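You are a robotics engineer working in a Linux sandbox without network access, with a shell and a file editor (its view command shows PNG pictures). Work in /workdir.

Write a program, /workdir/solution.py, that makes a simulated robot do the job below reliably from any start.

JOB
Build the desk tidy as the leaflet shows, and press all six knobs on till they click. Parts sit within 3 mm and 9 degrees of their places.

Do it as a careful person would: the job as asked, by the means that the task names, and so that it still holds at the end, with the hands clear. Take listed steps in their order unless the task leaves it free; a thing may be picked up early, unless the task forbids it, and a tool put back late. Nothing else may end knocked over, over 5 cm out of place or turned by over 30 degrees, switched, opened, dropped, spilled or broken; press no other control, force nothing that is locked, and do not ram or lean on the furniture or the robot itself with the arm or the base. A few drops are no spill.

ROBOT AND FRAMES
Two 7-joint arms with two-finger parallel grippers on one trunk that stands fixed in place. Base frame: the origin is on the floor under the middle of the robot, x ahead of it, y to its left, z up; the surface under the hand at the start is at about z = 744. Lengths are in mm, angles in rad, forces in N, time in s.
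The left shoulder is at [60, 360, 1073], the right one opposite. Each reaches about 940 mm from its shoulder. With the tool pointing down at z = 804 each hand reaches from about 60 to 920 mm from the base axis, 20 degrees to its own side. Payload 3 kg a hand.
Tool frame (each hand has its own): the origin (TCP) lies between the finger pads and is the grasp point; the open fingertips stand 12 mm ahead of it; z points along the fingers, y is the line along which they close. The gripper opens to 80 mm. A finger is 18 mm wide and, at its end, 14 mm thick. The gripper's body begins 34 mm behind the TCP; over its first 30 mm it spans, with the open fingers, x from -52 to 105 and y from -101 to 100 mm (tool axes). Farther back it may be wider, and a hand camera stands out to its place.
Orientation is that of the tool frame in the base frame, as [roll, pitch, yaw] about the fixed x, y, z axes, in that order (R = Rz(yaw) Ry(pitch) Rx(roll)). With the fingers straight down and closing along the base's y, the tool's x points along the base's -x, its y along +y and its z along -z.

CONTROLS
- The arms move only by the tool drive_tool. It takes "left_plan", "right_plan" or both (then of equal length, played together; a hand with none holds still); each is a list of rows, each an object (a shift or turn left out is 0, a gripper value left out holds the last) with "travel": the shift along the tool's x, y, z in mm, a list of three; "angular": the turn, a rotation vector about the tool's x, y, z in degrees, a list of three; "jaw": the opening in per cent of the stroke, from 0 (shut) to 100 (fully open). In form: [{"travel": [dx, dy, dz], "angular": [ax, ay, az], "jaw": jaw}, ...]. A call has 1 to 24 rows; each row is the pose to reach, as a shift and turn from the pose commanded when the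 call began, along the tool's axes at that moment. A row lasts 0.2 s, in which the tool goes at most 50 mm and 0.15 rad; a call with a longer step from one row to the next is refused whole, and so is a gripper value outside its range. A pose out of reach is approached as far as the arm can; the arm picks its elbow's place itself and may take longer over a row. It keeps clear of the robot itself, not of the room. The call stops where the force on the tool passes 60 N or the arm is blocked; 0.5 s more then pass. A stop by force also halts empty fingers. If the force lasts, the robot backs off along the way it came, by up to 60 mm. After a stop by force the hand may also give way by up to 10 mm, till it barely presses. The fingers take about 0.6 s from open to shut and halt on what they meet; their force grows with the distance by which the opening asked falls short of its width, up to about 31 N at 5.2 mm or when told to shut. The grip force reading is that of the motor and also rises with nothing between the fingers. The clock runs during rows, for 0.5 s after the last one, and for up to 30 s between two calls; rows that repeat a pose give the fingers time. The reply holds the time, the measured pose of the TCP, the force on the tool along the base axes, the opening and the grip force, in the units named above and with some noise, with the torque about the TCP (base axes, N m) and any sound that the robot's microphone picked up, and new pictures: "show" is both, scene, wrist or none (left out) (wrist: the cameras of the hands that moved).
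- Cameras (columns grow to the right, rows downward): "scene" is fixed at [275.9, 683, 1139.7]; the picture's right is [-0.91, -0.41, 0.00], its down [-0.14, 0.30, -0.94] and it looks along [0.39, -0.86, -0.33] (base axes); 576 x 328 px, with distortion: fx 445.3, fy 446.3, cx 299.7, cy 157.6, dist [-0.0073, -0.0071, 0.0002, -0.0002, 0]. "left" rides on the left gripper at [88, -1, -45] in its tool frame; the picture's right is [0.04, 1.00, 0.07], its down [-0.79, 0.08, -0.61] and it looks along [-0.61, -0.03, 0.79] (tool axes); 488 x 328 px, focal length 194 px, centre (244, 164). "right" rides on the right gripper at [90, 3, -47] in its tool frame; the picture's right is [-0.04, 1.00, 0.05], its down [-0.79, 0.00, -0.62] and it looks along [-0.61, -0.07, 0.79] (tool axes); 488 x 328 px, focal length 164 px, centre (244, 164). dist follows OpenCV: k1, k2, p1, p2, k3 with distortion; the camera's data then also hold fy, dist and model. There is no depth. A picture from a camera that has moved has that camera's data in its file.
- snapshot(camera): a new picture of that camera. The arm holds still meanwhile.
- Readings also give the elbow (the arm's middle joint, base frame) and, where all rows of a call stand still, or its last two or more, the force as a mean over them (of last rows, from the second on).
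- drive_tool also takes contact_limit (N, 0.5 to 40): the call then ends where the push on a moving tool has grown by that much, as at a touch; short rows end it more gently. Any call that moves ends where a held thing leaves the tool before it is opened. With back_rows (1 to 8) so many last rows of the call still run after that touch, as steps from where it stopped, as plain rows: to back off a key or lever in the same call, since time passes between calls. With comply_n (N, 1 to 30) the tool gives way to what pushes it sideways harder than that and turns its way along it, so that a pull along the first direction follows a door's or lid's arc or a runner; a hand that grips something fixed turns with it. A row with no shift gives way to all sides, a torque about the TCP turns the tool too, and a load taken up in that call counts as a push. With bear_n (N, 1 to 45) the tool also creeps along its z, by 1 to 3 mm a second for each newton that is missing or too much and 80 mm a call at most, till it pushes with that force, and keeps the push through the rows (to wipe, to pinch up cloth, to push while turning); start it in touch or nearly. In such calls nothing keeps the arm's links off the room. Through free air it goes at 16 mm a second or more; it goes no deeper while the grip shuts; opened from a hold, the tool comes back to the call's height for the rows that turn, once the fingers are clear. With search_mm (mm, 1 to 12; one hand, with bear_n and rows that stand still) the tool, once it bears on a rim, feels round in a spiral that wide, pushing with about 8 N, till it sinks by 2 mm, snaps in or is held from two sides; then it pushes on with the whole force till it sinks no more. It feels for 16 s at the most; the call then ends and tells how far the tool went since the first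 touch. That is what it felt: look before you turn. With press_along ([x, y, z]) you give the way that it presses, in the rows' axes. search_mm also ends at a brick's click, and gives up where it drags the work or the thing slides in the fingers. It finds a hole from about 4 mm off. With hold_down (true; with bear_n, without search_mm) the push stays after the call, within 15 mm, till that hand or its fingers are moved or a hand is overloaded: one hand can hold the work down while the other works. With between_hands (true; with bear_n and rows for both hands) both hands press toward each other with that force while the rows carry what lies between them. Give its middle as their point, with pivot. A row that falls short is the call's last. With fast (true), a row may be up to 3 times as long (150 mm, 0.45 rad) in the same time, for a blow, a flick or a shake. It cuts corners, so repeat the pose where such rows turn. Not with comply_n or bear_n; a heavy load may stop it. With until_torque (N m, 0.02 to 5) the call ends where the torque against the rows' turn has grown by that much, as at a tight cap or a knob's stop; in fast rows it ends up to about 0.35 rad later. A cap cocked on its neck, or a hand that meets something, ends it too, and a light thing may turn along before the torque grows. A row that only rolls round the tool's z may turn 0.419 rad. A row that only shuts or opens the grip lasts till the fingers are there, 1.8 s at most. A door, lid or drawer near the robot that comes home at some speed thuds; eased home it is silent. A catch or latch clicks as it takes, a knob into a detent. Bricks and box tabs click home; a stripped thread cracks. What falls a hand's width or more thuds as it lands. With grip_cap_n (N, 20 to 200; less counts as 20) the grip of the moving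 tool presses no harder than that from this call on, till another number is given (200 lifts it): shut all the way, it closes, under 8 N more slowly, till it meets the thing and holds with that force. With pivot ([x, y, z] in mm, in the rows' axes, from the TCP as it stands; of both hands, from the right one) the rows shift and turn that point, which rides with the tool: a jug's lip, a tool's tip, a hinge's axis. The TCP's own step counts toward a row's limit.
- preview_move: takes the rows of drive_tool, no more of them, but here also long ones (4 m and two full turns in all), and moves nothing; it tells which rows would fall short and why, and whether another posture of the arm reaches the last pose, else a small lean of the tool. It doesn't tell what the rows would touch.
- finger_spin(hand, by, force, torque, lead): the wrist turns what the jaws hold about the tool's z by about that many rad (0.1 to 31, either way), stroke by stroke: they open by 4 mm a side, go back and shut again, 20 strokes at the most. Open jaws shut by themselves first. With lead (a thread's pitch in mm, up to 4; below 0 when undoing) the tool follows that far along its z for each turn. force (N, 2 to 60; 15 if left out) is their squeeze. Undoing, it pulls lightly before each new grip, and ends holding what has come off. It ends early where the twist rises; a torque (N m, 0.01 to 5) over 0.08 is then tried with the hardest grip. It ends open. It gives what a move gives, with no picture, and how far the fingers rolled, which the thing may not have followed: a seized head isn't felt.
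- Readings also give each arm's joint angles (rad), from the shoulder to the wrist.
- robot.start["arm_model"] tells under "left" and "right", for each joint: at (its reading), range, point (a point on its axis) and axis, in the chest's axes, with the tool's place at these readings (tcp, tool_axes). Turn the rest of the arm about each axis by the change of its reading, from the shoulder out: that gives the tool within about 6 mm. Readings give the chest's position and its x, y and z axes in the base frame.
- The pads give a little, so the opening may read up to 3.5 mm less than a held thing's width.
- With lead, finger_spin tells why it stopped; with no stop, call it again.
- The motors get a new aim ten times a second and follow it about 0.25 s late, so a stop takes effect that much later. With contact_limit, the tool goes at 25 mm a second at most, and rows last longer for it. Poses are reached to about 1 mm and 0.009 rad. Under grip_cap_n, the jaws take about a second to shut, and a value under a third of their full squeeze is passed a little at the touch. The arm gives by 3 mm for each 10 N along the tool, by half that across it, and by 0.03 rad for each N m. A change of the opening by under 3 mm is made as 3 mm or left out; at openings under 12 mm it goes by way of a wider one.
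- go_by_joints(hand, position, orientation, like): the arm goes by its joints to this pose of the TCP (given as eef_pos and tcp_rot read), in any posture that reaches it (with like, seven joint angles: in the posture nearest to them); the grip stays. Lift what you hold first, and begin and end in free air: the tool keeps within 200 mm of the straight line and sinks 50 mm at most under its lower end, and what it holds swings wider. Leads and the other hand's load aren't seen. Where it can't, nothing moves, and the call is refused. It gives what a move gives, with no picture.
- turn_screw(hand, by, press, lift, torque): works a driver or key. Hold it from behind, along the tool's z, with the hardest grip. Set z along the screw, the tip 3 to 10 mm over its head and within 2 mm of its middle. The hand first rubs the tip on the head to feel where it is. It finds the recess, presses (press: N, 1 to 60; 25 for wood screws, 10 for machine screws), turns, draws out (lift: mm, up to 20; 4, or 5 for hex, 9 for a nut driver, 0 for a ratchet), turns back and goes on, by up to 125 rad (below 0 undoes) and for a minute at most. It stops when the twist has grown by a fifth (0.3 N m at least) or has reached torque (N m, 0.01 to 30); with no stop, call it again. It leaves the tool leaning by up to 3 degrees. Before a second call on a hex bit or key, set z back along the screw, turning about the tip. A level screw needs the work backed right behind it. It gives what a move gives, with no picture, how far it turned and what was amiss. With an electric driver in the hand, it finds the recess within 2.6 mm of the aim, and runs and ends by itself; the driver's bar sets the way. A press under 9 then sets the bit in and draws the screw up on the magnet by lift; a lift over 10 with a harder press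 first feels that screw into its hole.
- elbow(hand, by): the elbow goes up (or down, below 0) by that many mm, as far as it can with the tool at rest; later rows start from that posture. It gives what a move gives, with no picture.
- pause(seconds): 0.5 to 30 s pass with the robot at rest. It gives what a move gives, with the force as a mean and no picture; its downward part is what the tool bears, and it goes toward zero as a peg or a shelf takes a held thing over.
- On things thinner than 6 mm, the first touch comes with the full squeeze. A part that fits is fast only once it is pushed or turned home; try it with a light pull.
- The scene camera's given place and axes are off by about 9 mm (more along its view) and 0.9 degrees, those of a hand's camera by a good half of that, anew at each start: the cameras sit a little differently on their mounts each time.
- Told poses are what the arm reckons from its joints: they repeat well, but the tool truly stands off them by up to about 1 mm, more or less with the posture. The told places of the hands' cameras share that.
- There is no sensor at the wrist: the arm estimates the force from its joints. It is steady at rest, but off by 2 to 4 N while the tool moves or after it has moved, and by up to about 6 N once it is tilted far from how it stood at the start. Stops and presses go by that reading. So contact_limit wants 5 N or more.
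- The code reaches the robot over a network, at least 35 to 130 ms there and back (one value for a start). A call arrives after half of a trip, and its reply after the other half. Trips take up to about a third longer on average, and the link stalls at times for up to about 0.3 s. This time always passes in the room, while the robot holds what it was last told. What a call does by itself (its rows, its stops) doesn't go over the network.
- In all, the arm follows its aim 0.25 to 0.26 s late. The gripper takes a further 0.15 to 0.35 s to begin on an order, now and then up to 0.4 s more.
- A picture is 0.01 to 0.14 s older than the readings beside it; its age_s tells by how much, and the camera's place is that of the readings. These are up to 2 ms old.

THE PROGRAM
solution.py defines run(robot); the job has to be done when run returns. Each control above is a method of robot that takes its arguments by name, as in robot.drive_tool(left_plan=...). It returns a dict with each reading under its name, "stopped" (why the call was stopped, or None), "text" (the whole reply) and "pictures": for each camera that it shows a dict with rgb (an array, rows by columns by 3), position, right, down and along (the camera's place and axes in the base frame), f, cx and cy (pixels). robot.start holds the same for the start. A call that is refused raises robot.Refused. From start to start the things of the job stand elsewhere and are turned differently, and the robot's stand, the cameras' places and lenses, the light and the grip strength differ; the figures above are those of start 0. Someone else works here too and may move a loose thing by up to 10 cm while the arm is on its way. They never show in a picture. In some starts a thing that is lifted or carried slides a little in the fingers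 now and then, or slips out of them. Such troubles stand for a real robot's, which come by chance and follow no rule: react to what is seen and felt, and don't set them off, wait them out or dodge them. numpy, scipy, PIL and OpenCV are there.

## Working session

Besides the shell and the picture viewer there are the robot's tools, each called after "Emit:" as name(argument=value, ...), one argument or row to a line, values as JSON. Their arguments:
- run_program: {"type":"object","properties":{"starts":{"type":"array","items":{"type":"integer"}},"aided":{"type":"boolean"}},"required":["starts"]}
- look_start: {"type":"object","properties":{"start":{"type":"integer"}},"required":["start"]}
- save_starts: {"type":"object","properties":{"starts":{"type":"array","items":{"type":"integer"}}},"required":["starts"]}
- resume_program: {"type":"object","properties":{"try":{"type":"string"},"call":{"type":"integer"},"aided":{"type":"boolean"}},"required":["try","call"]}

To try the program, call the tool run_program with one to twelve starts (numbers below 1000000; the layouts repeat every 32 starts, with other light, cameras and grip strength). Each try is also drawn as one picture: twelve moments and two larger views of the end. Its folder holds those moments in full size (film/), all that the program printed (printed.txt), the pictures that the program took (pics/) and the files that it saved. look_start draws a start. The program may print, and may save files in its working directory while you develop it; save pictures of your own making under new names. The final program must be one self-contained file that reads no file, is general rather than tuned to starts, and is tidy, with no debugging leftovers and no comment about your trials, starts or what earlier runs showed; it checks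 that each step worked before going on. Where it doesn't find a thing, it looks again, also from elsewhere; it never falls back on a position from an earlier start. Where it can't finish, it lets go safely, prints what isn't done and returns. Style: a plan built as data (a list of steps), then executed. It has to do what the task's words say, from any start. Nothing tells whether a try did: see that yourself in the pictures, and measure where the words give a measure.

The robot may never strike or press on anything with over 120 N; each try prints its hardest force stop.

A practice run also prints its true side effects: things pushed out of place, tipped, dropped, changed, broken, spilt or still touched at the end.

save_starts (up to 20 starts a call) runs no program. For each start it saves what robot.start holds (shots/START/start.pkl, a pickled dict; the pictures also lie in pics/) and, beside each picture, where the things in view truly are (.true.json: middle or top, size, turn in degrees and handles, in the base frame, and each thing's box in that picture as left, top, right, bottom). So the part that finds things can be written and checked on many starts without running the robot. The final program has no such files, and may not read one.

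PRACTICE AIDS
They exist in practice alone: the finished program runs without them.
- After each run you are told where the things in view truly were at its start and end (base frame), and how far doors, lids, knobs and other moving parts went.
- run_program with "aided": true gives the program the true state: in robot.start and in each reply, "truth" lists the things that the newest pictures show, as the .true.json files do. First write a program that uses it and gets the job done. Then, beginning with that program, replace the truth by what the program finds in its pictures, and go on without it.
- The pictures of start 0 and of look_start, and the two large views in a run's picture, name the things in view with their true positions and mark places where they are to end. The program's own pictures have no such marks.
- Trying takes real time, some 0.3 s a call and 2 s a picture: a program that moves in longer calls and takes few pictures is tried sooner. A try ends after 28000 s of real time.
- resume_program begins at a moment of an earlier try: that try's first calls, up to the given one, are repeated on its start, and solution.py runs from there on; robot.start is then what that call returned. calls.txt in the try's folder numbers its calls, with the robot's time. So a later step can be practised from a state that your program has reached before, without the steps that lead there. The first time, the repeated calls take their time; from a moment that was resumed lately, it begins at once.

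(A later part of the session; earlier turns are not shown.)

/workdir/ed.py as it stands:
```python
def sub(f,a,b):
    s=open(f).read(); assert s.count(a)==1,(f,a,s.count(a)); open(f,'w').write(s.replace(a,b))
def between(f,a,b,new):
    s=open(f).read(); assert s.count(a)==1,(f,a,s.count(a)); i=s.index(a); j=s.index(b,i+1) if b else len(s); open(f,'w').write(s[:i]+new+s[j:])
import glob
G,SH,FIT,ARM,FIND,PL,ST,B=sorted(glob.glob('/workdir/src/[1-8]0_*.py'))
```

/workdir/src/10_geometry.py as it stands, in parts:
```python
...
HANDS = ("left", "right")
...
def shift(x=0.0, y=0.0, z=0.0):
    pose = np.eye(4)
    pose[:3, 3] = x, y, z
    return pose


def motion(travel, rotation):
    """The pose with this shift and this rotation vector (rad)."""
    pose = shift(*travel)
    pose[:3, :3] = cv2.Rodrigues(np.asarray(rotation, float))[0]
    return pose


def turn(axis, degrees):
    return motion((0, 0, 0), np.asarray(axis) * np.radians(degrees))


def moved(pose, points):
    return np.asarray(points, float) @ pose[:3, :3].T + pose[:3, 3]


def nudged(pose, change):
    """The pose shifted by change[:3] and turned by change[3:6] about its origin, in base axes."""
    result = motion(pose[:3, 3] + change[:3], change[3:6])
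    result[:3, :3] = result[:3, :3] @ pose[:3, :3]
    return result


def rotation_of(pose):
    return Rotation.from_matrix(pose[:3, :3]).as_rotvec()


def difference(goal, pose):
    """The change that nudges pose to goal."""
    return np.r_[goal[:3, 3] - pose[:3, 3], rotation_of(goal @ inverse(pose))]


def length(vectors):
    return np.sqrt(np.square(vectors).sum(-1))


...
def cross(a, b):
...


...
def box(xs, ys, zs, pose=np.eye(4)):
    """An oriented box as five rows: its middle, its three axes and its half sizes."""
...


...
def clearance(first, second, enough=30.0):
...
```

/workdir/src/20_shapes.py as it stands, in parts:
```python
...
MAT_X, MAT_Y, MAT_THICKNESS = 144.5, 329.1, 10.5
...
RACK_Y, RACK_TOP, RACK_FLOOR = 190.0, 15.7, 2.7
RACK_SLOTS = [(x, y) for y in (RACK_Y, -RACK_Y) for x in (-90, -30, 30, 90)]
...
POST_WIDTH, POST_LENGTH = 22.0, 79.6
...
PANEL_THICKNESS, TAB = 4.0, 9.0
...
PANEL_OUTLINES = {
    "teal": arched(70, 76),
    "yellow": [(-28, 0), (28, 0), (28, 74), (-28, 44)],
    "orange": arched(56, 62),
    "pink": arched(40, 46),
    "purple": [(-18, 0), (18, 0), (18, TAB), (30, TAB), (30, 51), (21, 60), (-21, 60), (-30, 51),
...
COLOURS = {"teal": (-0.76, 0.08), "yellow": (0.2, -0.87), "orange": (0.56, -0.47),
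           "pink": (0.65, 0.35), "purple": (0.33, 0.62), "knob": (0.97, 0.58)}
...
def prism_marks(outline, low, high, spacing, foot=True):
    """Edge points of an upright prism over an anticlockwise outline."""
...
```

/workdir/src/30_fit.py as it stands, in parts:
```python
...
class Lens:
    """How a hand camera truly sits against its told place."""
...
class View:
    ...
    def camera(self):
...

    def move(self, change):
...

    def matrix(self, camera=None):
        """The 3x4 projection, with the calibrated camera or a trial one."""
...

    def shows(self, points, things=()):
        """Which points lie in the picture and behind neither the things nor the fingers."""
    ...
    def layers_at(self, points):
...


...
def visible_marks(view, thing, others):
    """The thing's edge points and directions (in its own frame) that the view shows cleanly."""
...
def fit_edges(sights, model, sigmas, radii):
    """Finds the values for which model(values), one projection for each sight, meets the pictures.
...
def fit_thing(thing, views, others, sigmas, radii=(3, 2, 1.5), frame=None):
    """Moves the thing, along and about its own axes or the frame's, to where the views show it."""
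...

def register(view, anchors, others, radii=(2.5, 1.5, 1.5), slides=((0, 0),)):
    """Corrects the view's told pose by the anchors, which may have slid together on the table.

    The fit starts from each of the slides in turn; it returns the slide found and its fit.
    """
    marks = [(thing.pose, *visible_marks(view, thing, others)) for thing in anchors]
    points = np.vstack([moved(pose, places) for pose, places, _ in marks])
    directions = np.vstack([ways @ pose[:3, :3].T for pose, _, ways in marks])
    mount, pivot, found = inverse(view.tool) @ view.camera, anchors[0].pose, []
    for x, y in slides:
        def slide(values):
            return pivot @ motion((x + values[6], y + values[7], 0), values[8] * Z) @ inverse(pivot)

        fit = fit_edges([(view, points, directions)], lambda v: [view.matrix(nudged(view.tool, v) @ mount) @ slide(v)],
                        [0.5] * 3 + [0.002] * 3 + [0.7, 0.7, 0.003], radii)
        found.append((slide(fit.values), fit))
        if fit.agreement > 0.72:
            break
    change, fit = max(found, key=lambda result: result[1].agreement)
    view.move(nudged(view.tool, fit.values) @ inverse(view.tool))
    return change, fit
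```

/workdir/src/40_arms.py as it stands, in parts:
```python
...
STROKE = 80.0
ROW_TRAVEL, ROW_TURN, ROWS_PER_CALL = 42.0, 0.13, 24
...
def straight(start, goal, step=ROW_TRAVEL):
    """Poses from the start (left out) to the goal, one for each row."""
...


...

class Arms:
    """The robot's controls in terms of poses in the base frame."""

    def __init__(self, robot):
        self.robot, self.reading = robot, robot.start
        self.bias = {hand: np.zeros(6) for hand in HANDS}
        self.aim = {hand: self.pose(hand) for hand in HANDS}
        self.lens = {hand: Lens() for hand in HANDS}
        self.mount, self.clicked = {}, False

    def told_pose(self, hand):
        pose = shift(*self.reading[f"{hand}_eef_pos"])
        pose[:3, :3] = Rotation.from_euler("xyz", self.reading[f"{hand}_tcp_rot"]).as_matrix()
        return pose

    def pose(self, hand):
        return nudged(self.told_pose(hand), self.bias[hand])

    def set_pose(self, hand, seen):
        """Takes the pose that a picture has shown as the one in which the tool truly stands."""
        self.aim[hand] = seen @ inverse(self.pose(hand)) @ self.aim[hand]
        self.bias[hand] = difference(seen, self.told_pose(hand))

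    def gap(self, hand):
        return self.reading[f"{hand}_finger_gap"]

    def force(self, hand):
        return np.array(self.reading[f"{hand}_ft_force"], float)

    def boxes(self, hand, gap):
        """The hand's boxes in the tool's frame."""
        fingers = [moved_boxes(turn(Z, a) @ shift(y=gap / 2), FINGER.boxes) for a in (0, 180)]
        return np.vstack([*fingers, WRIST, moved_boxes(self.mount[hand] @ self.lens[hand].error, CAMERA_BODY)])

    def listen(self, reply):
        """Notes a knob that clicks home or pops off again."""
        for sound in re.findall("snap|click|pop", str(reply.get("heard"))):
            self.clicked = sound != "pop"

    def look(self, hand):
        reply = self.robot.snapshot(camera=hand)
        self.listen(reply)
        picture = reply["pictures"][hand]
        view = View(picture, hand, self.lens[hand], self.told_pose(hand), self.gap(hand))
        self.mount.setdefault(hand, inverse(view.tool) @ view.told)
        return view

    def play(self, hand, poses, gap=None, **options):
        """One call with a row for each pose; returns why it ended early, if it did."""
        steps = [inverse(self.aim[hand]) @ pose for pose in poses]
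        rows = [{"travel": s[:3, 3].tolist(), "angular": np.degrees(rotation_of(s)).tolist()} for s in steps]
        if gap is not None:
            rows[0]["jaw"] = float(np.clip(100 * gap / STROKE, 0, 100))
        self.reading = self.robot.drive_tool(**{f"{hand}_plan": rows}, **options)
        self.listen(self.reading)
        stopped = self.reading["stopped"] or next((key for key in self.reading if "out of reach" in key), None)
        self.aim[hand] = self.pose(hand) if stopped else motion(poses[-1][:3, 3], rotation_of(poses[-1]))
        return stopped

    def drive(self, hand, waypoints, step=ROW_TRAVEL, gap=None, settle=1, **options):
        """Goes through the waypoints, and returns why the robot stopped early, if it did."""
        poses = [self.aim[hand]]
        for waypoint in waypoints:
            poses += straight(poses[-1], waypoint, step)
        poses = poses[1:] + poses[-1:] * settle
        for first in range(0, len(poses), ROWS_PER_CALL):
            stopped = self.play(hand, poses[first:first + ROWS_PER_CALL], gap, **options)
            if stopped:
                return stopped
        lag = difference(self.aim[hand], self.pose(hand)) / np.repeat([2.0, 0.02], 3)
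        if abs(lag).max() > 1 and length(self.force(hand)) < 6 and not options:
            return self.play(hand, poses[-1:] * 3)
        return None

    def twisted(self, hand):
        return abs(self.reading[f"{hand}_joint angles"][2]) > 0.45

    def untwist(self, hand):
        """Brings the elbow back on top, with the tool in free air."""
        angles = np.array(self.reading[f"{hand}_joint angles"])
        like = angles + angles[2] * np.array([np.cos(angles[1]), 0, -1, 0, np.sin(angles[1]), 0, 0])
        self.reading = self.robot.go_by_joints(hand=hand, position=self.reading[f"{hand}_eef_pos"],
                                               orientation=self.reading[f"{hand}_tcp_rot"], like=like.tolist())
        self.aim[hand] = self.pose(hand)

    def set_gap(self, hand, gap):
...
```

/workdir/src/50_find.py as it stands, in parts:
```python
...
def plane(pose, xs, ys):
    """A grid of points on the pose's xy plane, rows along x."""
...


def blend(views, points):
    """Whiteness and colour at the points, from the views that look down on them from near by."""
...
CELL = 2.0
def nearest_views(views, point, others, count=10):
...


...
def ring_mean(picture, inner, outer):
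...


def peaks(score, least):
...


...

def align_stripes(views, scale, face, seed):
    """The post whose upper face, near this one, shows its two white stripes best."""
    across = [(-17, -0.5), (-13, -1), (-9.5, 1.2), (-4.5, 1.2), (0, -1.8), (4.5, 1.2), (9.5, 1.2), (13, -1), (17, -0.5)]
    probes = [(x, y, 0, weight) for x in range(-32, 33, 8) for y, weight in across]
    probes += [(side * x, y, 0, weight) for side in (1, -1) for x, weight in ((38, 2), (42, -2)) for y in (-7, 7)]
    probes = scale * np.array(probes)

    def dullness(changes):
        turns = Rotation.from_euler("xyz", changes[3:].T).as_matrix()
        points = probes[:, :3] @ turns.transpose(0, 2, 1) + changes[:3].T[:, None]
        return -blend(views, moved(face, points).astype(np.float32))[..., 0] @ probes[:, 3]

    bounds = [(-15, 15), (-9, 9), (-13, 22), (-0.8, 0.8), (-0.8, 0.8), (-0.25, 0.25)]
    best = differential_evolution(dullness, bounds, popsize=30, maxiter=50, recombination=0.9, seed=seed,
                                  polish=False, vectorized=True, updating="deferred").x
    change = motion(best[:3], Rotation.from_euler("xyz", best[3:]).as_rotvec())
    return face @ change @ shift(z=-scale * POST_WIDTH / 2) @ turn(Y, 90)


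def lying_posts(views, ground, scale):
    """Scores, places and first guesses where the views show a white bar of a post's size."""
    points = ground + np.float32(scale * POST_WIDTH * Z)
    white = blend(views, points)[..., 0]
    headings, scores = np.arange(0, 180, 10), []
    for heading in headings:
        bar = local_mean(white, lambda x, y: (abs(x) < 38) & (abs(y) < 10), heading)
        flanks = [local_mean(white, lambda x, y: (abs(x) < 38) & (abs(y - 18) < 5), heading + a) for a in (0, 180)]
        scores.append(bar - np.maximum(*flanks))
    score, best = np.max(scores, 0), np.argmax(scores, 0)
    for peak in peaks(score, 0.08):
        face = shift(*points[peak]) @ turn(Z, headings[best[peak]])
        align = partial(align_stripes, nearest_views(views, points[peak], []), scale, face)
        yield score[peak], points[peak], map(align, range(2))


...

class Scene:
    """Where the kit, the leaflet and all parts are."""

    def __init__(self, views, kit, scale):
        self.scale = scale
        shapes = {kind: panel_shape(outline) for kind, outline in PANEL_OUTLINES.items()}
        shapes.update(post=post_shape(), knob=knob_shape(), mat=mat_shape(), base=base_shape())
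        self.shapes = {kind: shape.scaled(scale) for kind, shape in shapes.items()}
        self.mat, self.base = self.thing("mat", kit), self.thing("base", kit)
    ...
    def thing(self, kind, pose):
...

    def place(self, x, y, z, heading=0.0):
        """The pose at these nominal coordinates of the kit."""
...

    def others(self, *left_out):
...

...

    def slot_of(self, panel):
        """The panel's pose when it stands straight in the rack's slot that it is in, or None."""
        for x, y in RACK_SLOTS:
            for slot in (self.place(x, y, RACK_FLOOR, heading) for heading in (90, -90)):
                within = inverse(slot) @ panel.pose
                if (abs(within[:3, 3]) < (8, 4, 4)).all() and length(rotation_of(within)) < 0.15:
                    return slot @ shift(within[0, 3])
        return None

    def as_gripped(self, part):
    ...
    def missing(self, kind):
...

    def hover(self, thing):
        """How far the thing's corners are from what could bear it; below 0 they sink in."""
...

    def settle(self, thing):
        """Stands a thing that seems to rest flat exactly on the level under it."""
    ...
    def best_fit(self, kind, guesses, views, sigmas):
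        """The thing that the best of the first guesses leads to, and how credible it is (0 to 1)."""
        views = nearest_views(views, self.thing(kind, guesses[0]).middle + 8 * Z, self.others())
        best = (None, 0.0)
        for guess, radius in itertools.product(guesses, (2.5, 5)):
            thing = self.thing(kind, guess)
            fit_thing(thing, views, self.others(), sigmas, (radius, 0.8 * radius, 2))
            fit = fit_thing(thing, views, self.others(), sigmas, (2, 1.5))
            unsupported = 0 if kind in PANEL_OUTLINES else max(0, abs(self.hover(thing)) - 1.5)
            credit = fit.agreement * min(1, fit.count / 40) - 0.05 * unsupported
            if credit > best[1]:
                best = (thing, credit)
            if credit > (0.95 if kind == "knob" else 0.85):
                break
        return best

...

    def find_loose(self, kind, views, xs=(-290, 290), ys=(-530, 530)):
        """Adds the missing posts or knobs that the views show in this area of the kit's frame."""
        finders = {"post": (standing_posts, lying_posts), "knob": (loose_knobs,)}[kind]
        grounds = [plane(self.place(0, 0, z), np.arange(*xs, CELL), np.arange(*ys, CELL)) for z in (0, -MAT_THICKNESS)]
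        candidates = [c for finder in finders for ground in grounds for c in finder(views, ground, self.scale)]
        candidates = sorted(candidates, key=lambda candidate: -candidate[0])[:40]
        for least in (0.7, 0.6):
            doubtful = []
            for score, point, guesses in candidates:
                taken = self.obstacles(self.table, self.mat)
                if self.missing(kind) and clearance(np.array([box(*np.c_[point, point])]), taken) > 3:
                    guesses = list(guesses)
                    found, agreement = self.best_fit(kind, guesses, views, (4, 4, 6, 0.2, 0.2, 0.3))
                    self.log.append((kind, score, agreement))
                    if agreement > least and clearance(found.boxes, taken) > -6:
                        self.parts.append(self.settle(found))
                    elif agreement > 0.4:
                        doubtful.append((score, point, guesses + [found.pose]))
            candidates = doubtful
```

```bash
cd /workdir && cp -r src src_bak1 && python - <<'E'
from ed import *
import re
between(ARM,'class Arms:','    def gap(self, hand):','''class Arms:
    """The robot's controls in terms of poses in the base frame.

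    Rows count from the pose that the robot commands, which it does not tell: `command` is the
    estimate of it and `doubt` its covariance. `bias` is how the tool truly stands off its told pose.
    """

    def __init__(self, robot):
        self.robot, self.reading = robot, robot.start
        self.bias = {hand: np.zeros(6) for hand in HANDS}
        self.command = {hand: self.told_pose(hand) for hand in HANDS}
        self.doubt = {hand: covariance(0.3, 0.002) for hand in HANDS}
        self.lens = {hand: Lens() for hand in HANDS}
        self.mount, self.clicks = {}, 0

    def told_pose(self, hand):
        pose = shift(*self.reading[f"{hand}_eef_pos"])
        pose[:3, :3] = Rotation.from_euler("xyz", self.reading[f"{hand}_tcp_rot"]).as_matrix()
        return pose

    def pose(self, hand):
        return nudged(self.told_pose(hand), self.bias[hand])

    def aim(self, hand):
        return nudged(self.command[hand], self.bias[hand])

    def set_pose(self, hand, seen):
        """Takes the pose that a picture has shown as the one in which the tool truly stands."""
        self.bias[hand] = difference(seen, self.told_pose(hand))

    def track(self, hand, sent, doubt):
        """Updates the commanded pose from the one that was sent and the one that is measured."""
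        lever = np.eye(6)
        lever[:3, 3:] = np.cross(sent[:3, 3] - self.command[hand][:3, 3], np.eye(3))
        doubt = lever @ self.doubt[hand] @ lever.T + doubt + covariance(0.02, 0.0001)
        miss, load = difference(self.told_pose(hand), sent), max(0, length(self.force(hand)) - 3)
        noise = covariance(0.5 + 0.6 * load, 0.006 + 0.002 * load) + np.diag(np.square(miss) / 4)
        gain = doubt @ inverse(doubt + noise)
        self.command[hand] = nudged(motion(sent[:3, 3], rotation_of(sent)), gain @ miss)
        self.doubt[hand] = doubt - gain @ doubt

    def lags(self, hand):
        """Whether the tool stands off its commanded pose although nothing holds it back."""
        miss = difference(self.command[hand], self.told_pose(hand)) / np.repeat([2.0, 0.02], 3)
        return abs(miss).max() > 1 and length(self.force(hand)) < 6

''')
between(ARM,'    def listen(self, reply):','    def look(','''    def listen(self, reply):
        """Counts the knobs that click home, less those that pop off again."""
        for sound in re.findall("snap|click|pop", str(reply.get("heard"))):
            self.clicks += -1 if sound == "pop" else 1

''')
between(ARM,'    def play(self','    def twisted(','''    def play(self, hand, poses, gap=None, **options):
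        """One call with a row for each pose; returns why it ended early, if it did."""
        sent = [self.command[hand]] + [nudged(pose, -self.bias[hand]) for pose in poses]
        steps = inverse(sent[0]) @ sent[1:]
        rows = [{"travel": s[:3, 3].tolist(), "angular": np.degrees(rotation_of(s)).tolist()} for s in steps]
        if gap is not None:
            rows[0]["jaw"] = float(np.clip(100 * gap / STROKE, 0, 100))
        self.reading = self.robot.drive_tool(**{f"{hand}_plan": rows}, **options)
        self.listen(self.reading)
        stopped = self.reading["stopped"] or next((key for key in self.reading if "out of reach" in key), None)
        if not stopped:
            self.track(hand, sent[-1], 0)
        elif "row's line" in stopped:
            row = 1 + length(np.array(sent)[1:, :3, 3] - self.told_pose(hand)[:3, 3]).argmin()
            way = difference(sent[row], sent[row - 1])
            self.track(hand, sent[row], 4 * np.outer(way, way))
        else:
            self.track(hand, self.told_pose(hand), covariance(3, 0.01))
        return stopped

    def drive(self, hand, waypoints, step=ROW_TRAVEL, gap=None, settle=1, **options):
        """Goes through the waypoints, and returns why the robot stopped early, if it did."""
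        poses = [self.aim(hand)]
        for waypoint in waypoints:
            poses += straight(poses[-1], waypoint, step)
        poses = poses[1:] + poses[-1:] * settle
        for first in range(0, len(poses), ROWS_PER_CALL):
            stopped = self.play(hand, poses[first:first + ROWS_PER_CALL], gap, **options)
            if stopped:
                return stopped
        for doubt in (0, covariance(3, 0.01), 0):
            if self.lags(hand) and not options and not stopped:
                self.doubt[hand] += doubt
                stopped = self.play(hand, poses[-1:] * 3)
        return stopped

''')
sub(ARM,'''        self.reading = self.robot.go_by_joints(hand=hand, position=self.reading[f"{hand}_eef_pos"],
                                               orientation=self.reading[f"{hand}_tcp_rot"], like=like.tolist())
        self.aim[hand] = self.pose(hand)
''','''        sent = self.told_pose(hand)
        self.reading = self.robot.go_by_joints(hand=hand, position=self.reading[f"{hand}_eef_pos"],
                                               orientation=self.reading[f"{hand}_tcp_rot"], like=like.tolist())
        self.track(hand, sent, covariance(0.5, 0.004))
''')
sub(ARM,'class Arms:','''def covariance(travel, angle):
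    return np.diag(np.repeat([travel, angle], 3) ** 2.0)


class Arms:''')
for f in (PL,B):
    s=open(f).read(); s=re.sub(r'\.aim\[([\w.]+)\]',r'.aim(\1)',s); open(f,'w').write(s)
between(FIT,'def register(',None,'''def register(view, mat, others):
    """Corrects the view's told pose by the mat's edges, and returns how the mat has slid on the table."""
    sights = [(view, *visible_marks(view, mat, others))]
    mount = inverse(view.tool) @ view.camera

    def fit_from(x, y):
        def slid(values):
            return mat.pose @ motion((x + values[6], y + values[7], 0), values[8] * Z)

        fit = fit_edges(sights, lambda v: [view.matrix(nudged(view.tool, v) @ mount) @ slid(v)],
                        [0.5] * 3 + [0.002] * 3 + [0.7, 0.7, 0.003], (5, 4, 3, 2, 1.5))
        return fit, slid(fit.values)

    fit, pose = fit_from(0, 0)
    if fit.agreement < 0.75 and fit.count > 30:
        trials = itertools.starmap(fit_from, sorted(itertools.product(range(-12, 13, 4), repeat=2), key=length))
        fit, pose = next((trial for trial in trials if trial[0].agreement > 0.85), (fit, pose))
    view.move(nudged(view.tool, fit.values) @ inverse(view.tool))
    return pose @ inverse(mat.pose)


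''')
E
grep -h -o "'stopped': .\{0,200\}" runs/01[5-8]*/printed.txt | sed 's/row [0-9]*//; s/left hand\|right hand//' | sort | uniq -c | sort -rn | head; grep -h "out of reach" runs/01*/printed.txt | head -3; grep -h -o "'heard': [^}]*" runs/01*/printed.txt | sort | uniq -c
```

```text
    115 'stopped': "stopped in  (): contact"}
      1 'stopped': 'stopped in  (): the held thing left the tool; the commanded pose is now the measured one'}
    #307 {'left hand out of reach, approached as far as the arm can': 'row 7 (row 7: joint 1 at its end (1 is at the shoulder); short by 19.0 mm and 0.122 rad)', "left joints allow a turn about the tool's z of": [4.363, -1.047]}
    #307 {'left hand out of reach, approached as far as the arm can': 'row 7 (row 7: joint 1 at its end (1 is at the shoulder); short by 19.0 mm and 0.122 rad)'}
    #2 {'left hand out of reach, approached as far as the arm can': 'row 1'}
      5 'heard': 'pop'
     29 'heard': 'snap'
```

```bash
cd /workdir && python - <<'E'
from ed import *
# ---- finder
sub(FIND,'''def align_stripes(views, scale, face, seed):''','''def best_change(merit, probes, frame, bounds, seed):
    """The pose near the frame at which the probes, rows of x, y, z and weight, gather the most merit."""
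    def loss(changes):
        turns = Rotation.from_euler("zyx", changes[3:].T).as_matrix()
        points = probes[:, :3] @ turns.transpose(0, 2, 1) + changes[:3].T[:, None]
        return -merit(moved(frame, points).astype(np.float32)) @ probes[:, 3]

    best = differential_evolution(loss, bounds, popsize=30, maxiter=50, recombination=0.9, seed=seed,
                                  polish=False, vectorized=True, updating="deferred").x
    return frame @ motion(best[:3], Rotation.from_euler("zyx", best[3:]).as_rotvec())


def align_stripes(views, scale, face, seed):''')
between(FIND,'''    probes = scale * np.array(probes)

    def dullness''','def lying_posts(','''    bounds = [(-15, 15), (-9, 9), (-13, 22), (-0.25, 0.25), (-0.8, 0.8), (-0.8, 0.8)]
    face = best_change(lambda points: blend(views, points)[..., 0], scale * np.array(probes), face, bounds, seed)
    return face @ shift(z=-scale * POST_WIDTH / 2) @ turn(Y, 90)


''')
sub(FIND,'''def best_change(merit, probes, frame, bounds, seed):
    """The pose near the frame at which the probes, rows of x, y, z and weight, gather the most merit."""''','''def best_change(merit, probes, frame, bounds, order, seed):
    """The pose near the frame at which the probes, rows of x, y, z and weight, gather the most merit.

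    The bounds are those of three shifts and of three turns about the axes in this order.
    """''')
s=open(FIND).read().replace('from_euler("zyx", ','from_euler(order, ').replace('(-0.25, 0.25), (-0.8, 0.8), (-0.8, 0.8)]\n    face = best_change(lambda points: blend(views, points)[..., 0], scale * np.array(probes), face, bounds, seed)','(-0.8, 0.8), (-0.8, 0.8), (-0.25, 0.25)]\n    face = best_change(lambda points: blend(views, points)[..., 0], scale * np.array(probes), face, bounds, "xyz", seed)'); open(FIND,'w').write(s)
sub(FIND,'class Scene:','''def lying_panels(kind, views, ground, scale):
    """Scores, places and first guesses where the views show a patch of this panel's colour."""
    def likeness(views, points):
        return np.exp(-np.square(length(blend(views, points)[..., 1:] - COLOURS[kind]) / 0.45))

    ring = scale * np.array(PANEL_OUTLINES[kind], float)
    middle = (ring.min(0) + ring.max(0)) / 2
    rim = np.array(prism_marks(ring - middle, 0, 0, 7, False))
    probes = np.vstack([np.c_[rim[:, 0] + out * rim[:, 2], np.full(len(rim), weight)]
                        for out, weight in ((-8, 0.6), (-2.5, 1), (2.5, -1))])

    def align(point, seed):
        flip = turn(Y, 180 * seed)
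        bounds = [(-25, 25), (-25, 25), (-12, 28), (-4, 4), (-1.2, 1.2), (-1.2, 1.2)]
        face = best_change(partial(likeness, nearest_views(views, point, [], 6)),
                           np.c_[moved(flip, probes[:, :3]), probes[:, 3]], shift(*point), bounds, "zyx", seed)
        return face @ flip @ shift(*-middle) @ turn(X, -90)

    points = ground + np.float32(scale * PANEL_THICKNESS * Z)
    patch = likeness(views, points)
    score = ring_mean(patch, 0, 26) - ring_mean(patch, 40, 47)
    for peak in sorted(peaks(score, 0.12), key=lambda peak: -score[peak])[:3]:
        yield score[peak], points[peak], map(partial(align, points[peak]), range(4))


class Scene:''')
sub(FIND,'''            unsupported = 0 if kind in PANEL_OUTLINES else max(0, abs(self.hover(thing)) - 1.5)
''','''            hover = self.hover(thing)
            unsupported = max(0, (hover if kind in PANEL_OUTLINES else abs(hover)) - 1.5)
''')
sub(FIND,'''        for x, y in RACK_SLOTS:
            for slot in (self.place(x, y, RACK_FLOOR, heading) for heading in (90, -90)):
                within = inverse(slot) @ panel.pose
                if (abs(within[:3, 3]) < (8, 4, 4)).all() and length(rotation_of(within)) < 0.15:
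                    return slot @ shift(within[0, 3])
        return None
''','''        for slot in self.slots():
            within = inverse(slot) @ panel.pose
            if (abs(within[:3, 3]) < (8, 4, 4)).all() and length(rotation_of(within)) < 0.15:
                return slot @ shift(within[0, 3])
        return None
''')
sub(FIND,'''    def slot_of(self, panel):''','''    def slots(self):
        return [self.place(x, y, RACK_FLOOR, heading) for x, y in RACK_SLOTS for heading in (90, -90)]

    def slot_of(self, panel):''')
between(FIND,'    def find_loose(self',None,'''    def has_colour(self, panel, views):
        """Whether the views show the panel's face in its own colour more than in any other panel's."""
        points = plane(panel.pose @ turn(X, 90), (-21, -17, 17, 21), (22, 26, 30, 34)).reshape(-1, 3)
        seen = np.vstack([view.layers_at(points[None])[0, view.shows(points, self.others(panel)), 1:3] for view in views])
        return len(seen) > 0 and panel.kind == min(PANEL_OUTLINES, key=lambda k: length(np.median(seen, 0) - COLOURS[k]))

    def forget_moved(self, views):
        """Drops the loose parts that the views do not show where they were."""
        for part in [part for part in self.parts if not part.built_in]:
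            near = [view for view in views if length(view.camera[:3, 3] - part.middle) < 300]
            trial = self.thing(part.kind, part.pose)
            fit = fit_thing(trial, near, self.others(part), (1, 1, 1, 0.03, 0.03, 0.03))
            if fit.count > 60 and fit.agreement < 0.45:
                self.parts.remove(part)

    def find_loose(self, kind, views, hints=()):
        """Adds the missing parts of this kind that the views show, at one of the hinted poses or anywhere."""
        finders = {"post": [standing_posts, lying_posts], "knob": [loose_knobs]}.get(kind, [partial(lying_panels, kind)])
        grounds = [plane(self.place(0, 0, z), np.arange(-290, 290, CELL), np.arange(-530, 530, CELL))
                   for z in (0, -MAT_THICKNESS, RACK_TOP)]
        candidates = [c for finder in finders for ground in grounds for c in finder(views, ground, self.scale)]
        candidates = sorted(candidates, key=lambda candidate: -candidate[0])[:50]
        hinted = [self.thing(kind, pose) for pose in [*hints, *self.slots() * (kind in PANEL_OUTLINES)]]
        candidates[:0] = [(1, thing.middle, [thing.pose]) for thing in hinted]
        for least in (0.7, 0.6):
            doubtful = []
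            for score, point, guesses in candidates:
                taken = np.vstack([thing.boxes for thing in [self.leaflet, *self.parts]])
                if self.missing(kind) and clearance(np.array([box(*np.c_[point, point])]), taken) > 3:
                    guesses = list(guesses)
                    found, agreement = self.best_fit(kind, guesses, views, (4, 4, 6, 0.2, 0.2, 0.3))
                    self.log.append((kind, score, agreement))
                    if agreement > least and self.is_new(found, views):
                        self.parts.append(self.settle(found))
                    elif agreement > 0.4:
                        doubtful.append((score, point, guesses + [found.pose]))
            candidates = doubtful

    def is_new(self, thing, views):
        """Whether this can be a part of its kind that is not known yet."""
        return (all(length(thing.middle - other.middle) > 8 and clearance(thing.boxes, other.boxes) > -6
                    for other in [self.leaflet, *self.parts])
                and (thing.kind not in PANEL_OUTLINES or self.has_colour(thing, views)))


''')
E
cat m23.py
```

```text
from dev import *
run=sys.argv[1]; W,T=pickle.load(open(run+'/sv.pkl','rb')); V=[unpack(o) for o in W]
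S=state(sorted(glob.glob(run+'/state_0_*'))[0]); S.parts=[p for p in S.parts if p.kind in PANEL_OUTLINES]
S.find_loose('post',V); print([(round(float(a),2),round(float(b),2)) for k,a,b in S.log]); print([p.position.round() for p in S.parts if p.kind=='post'])
```

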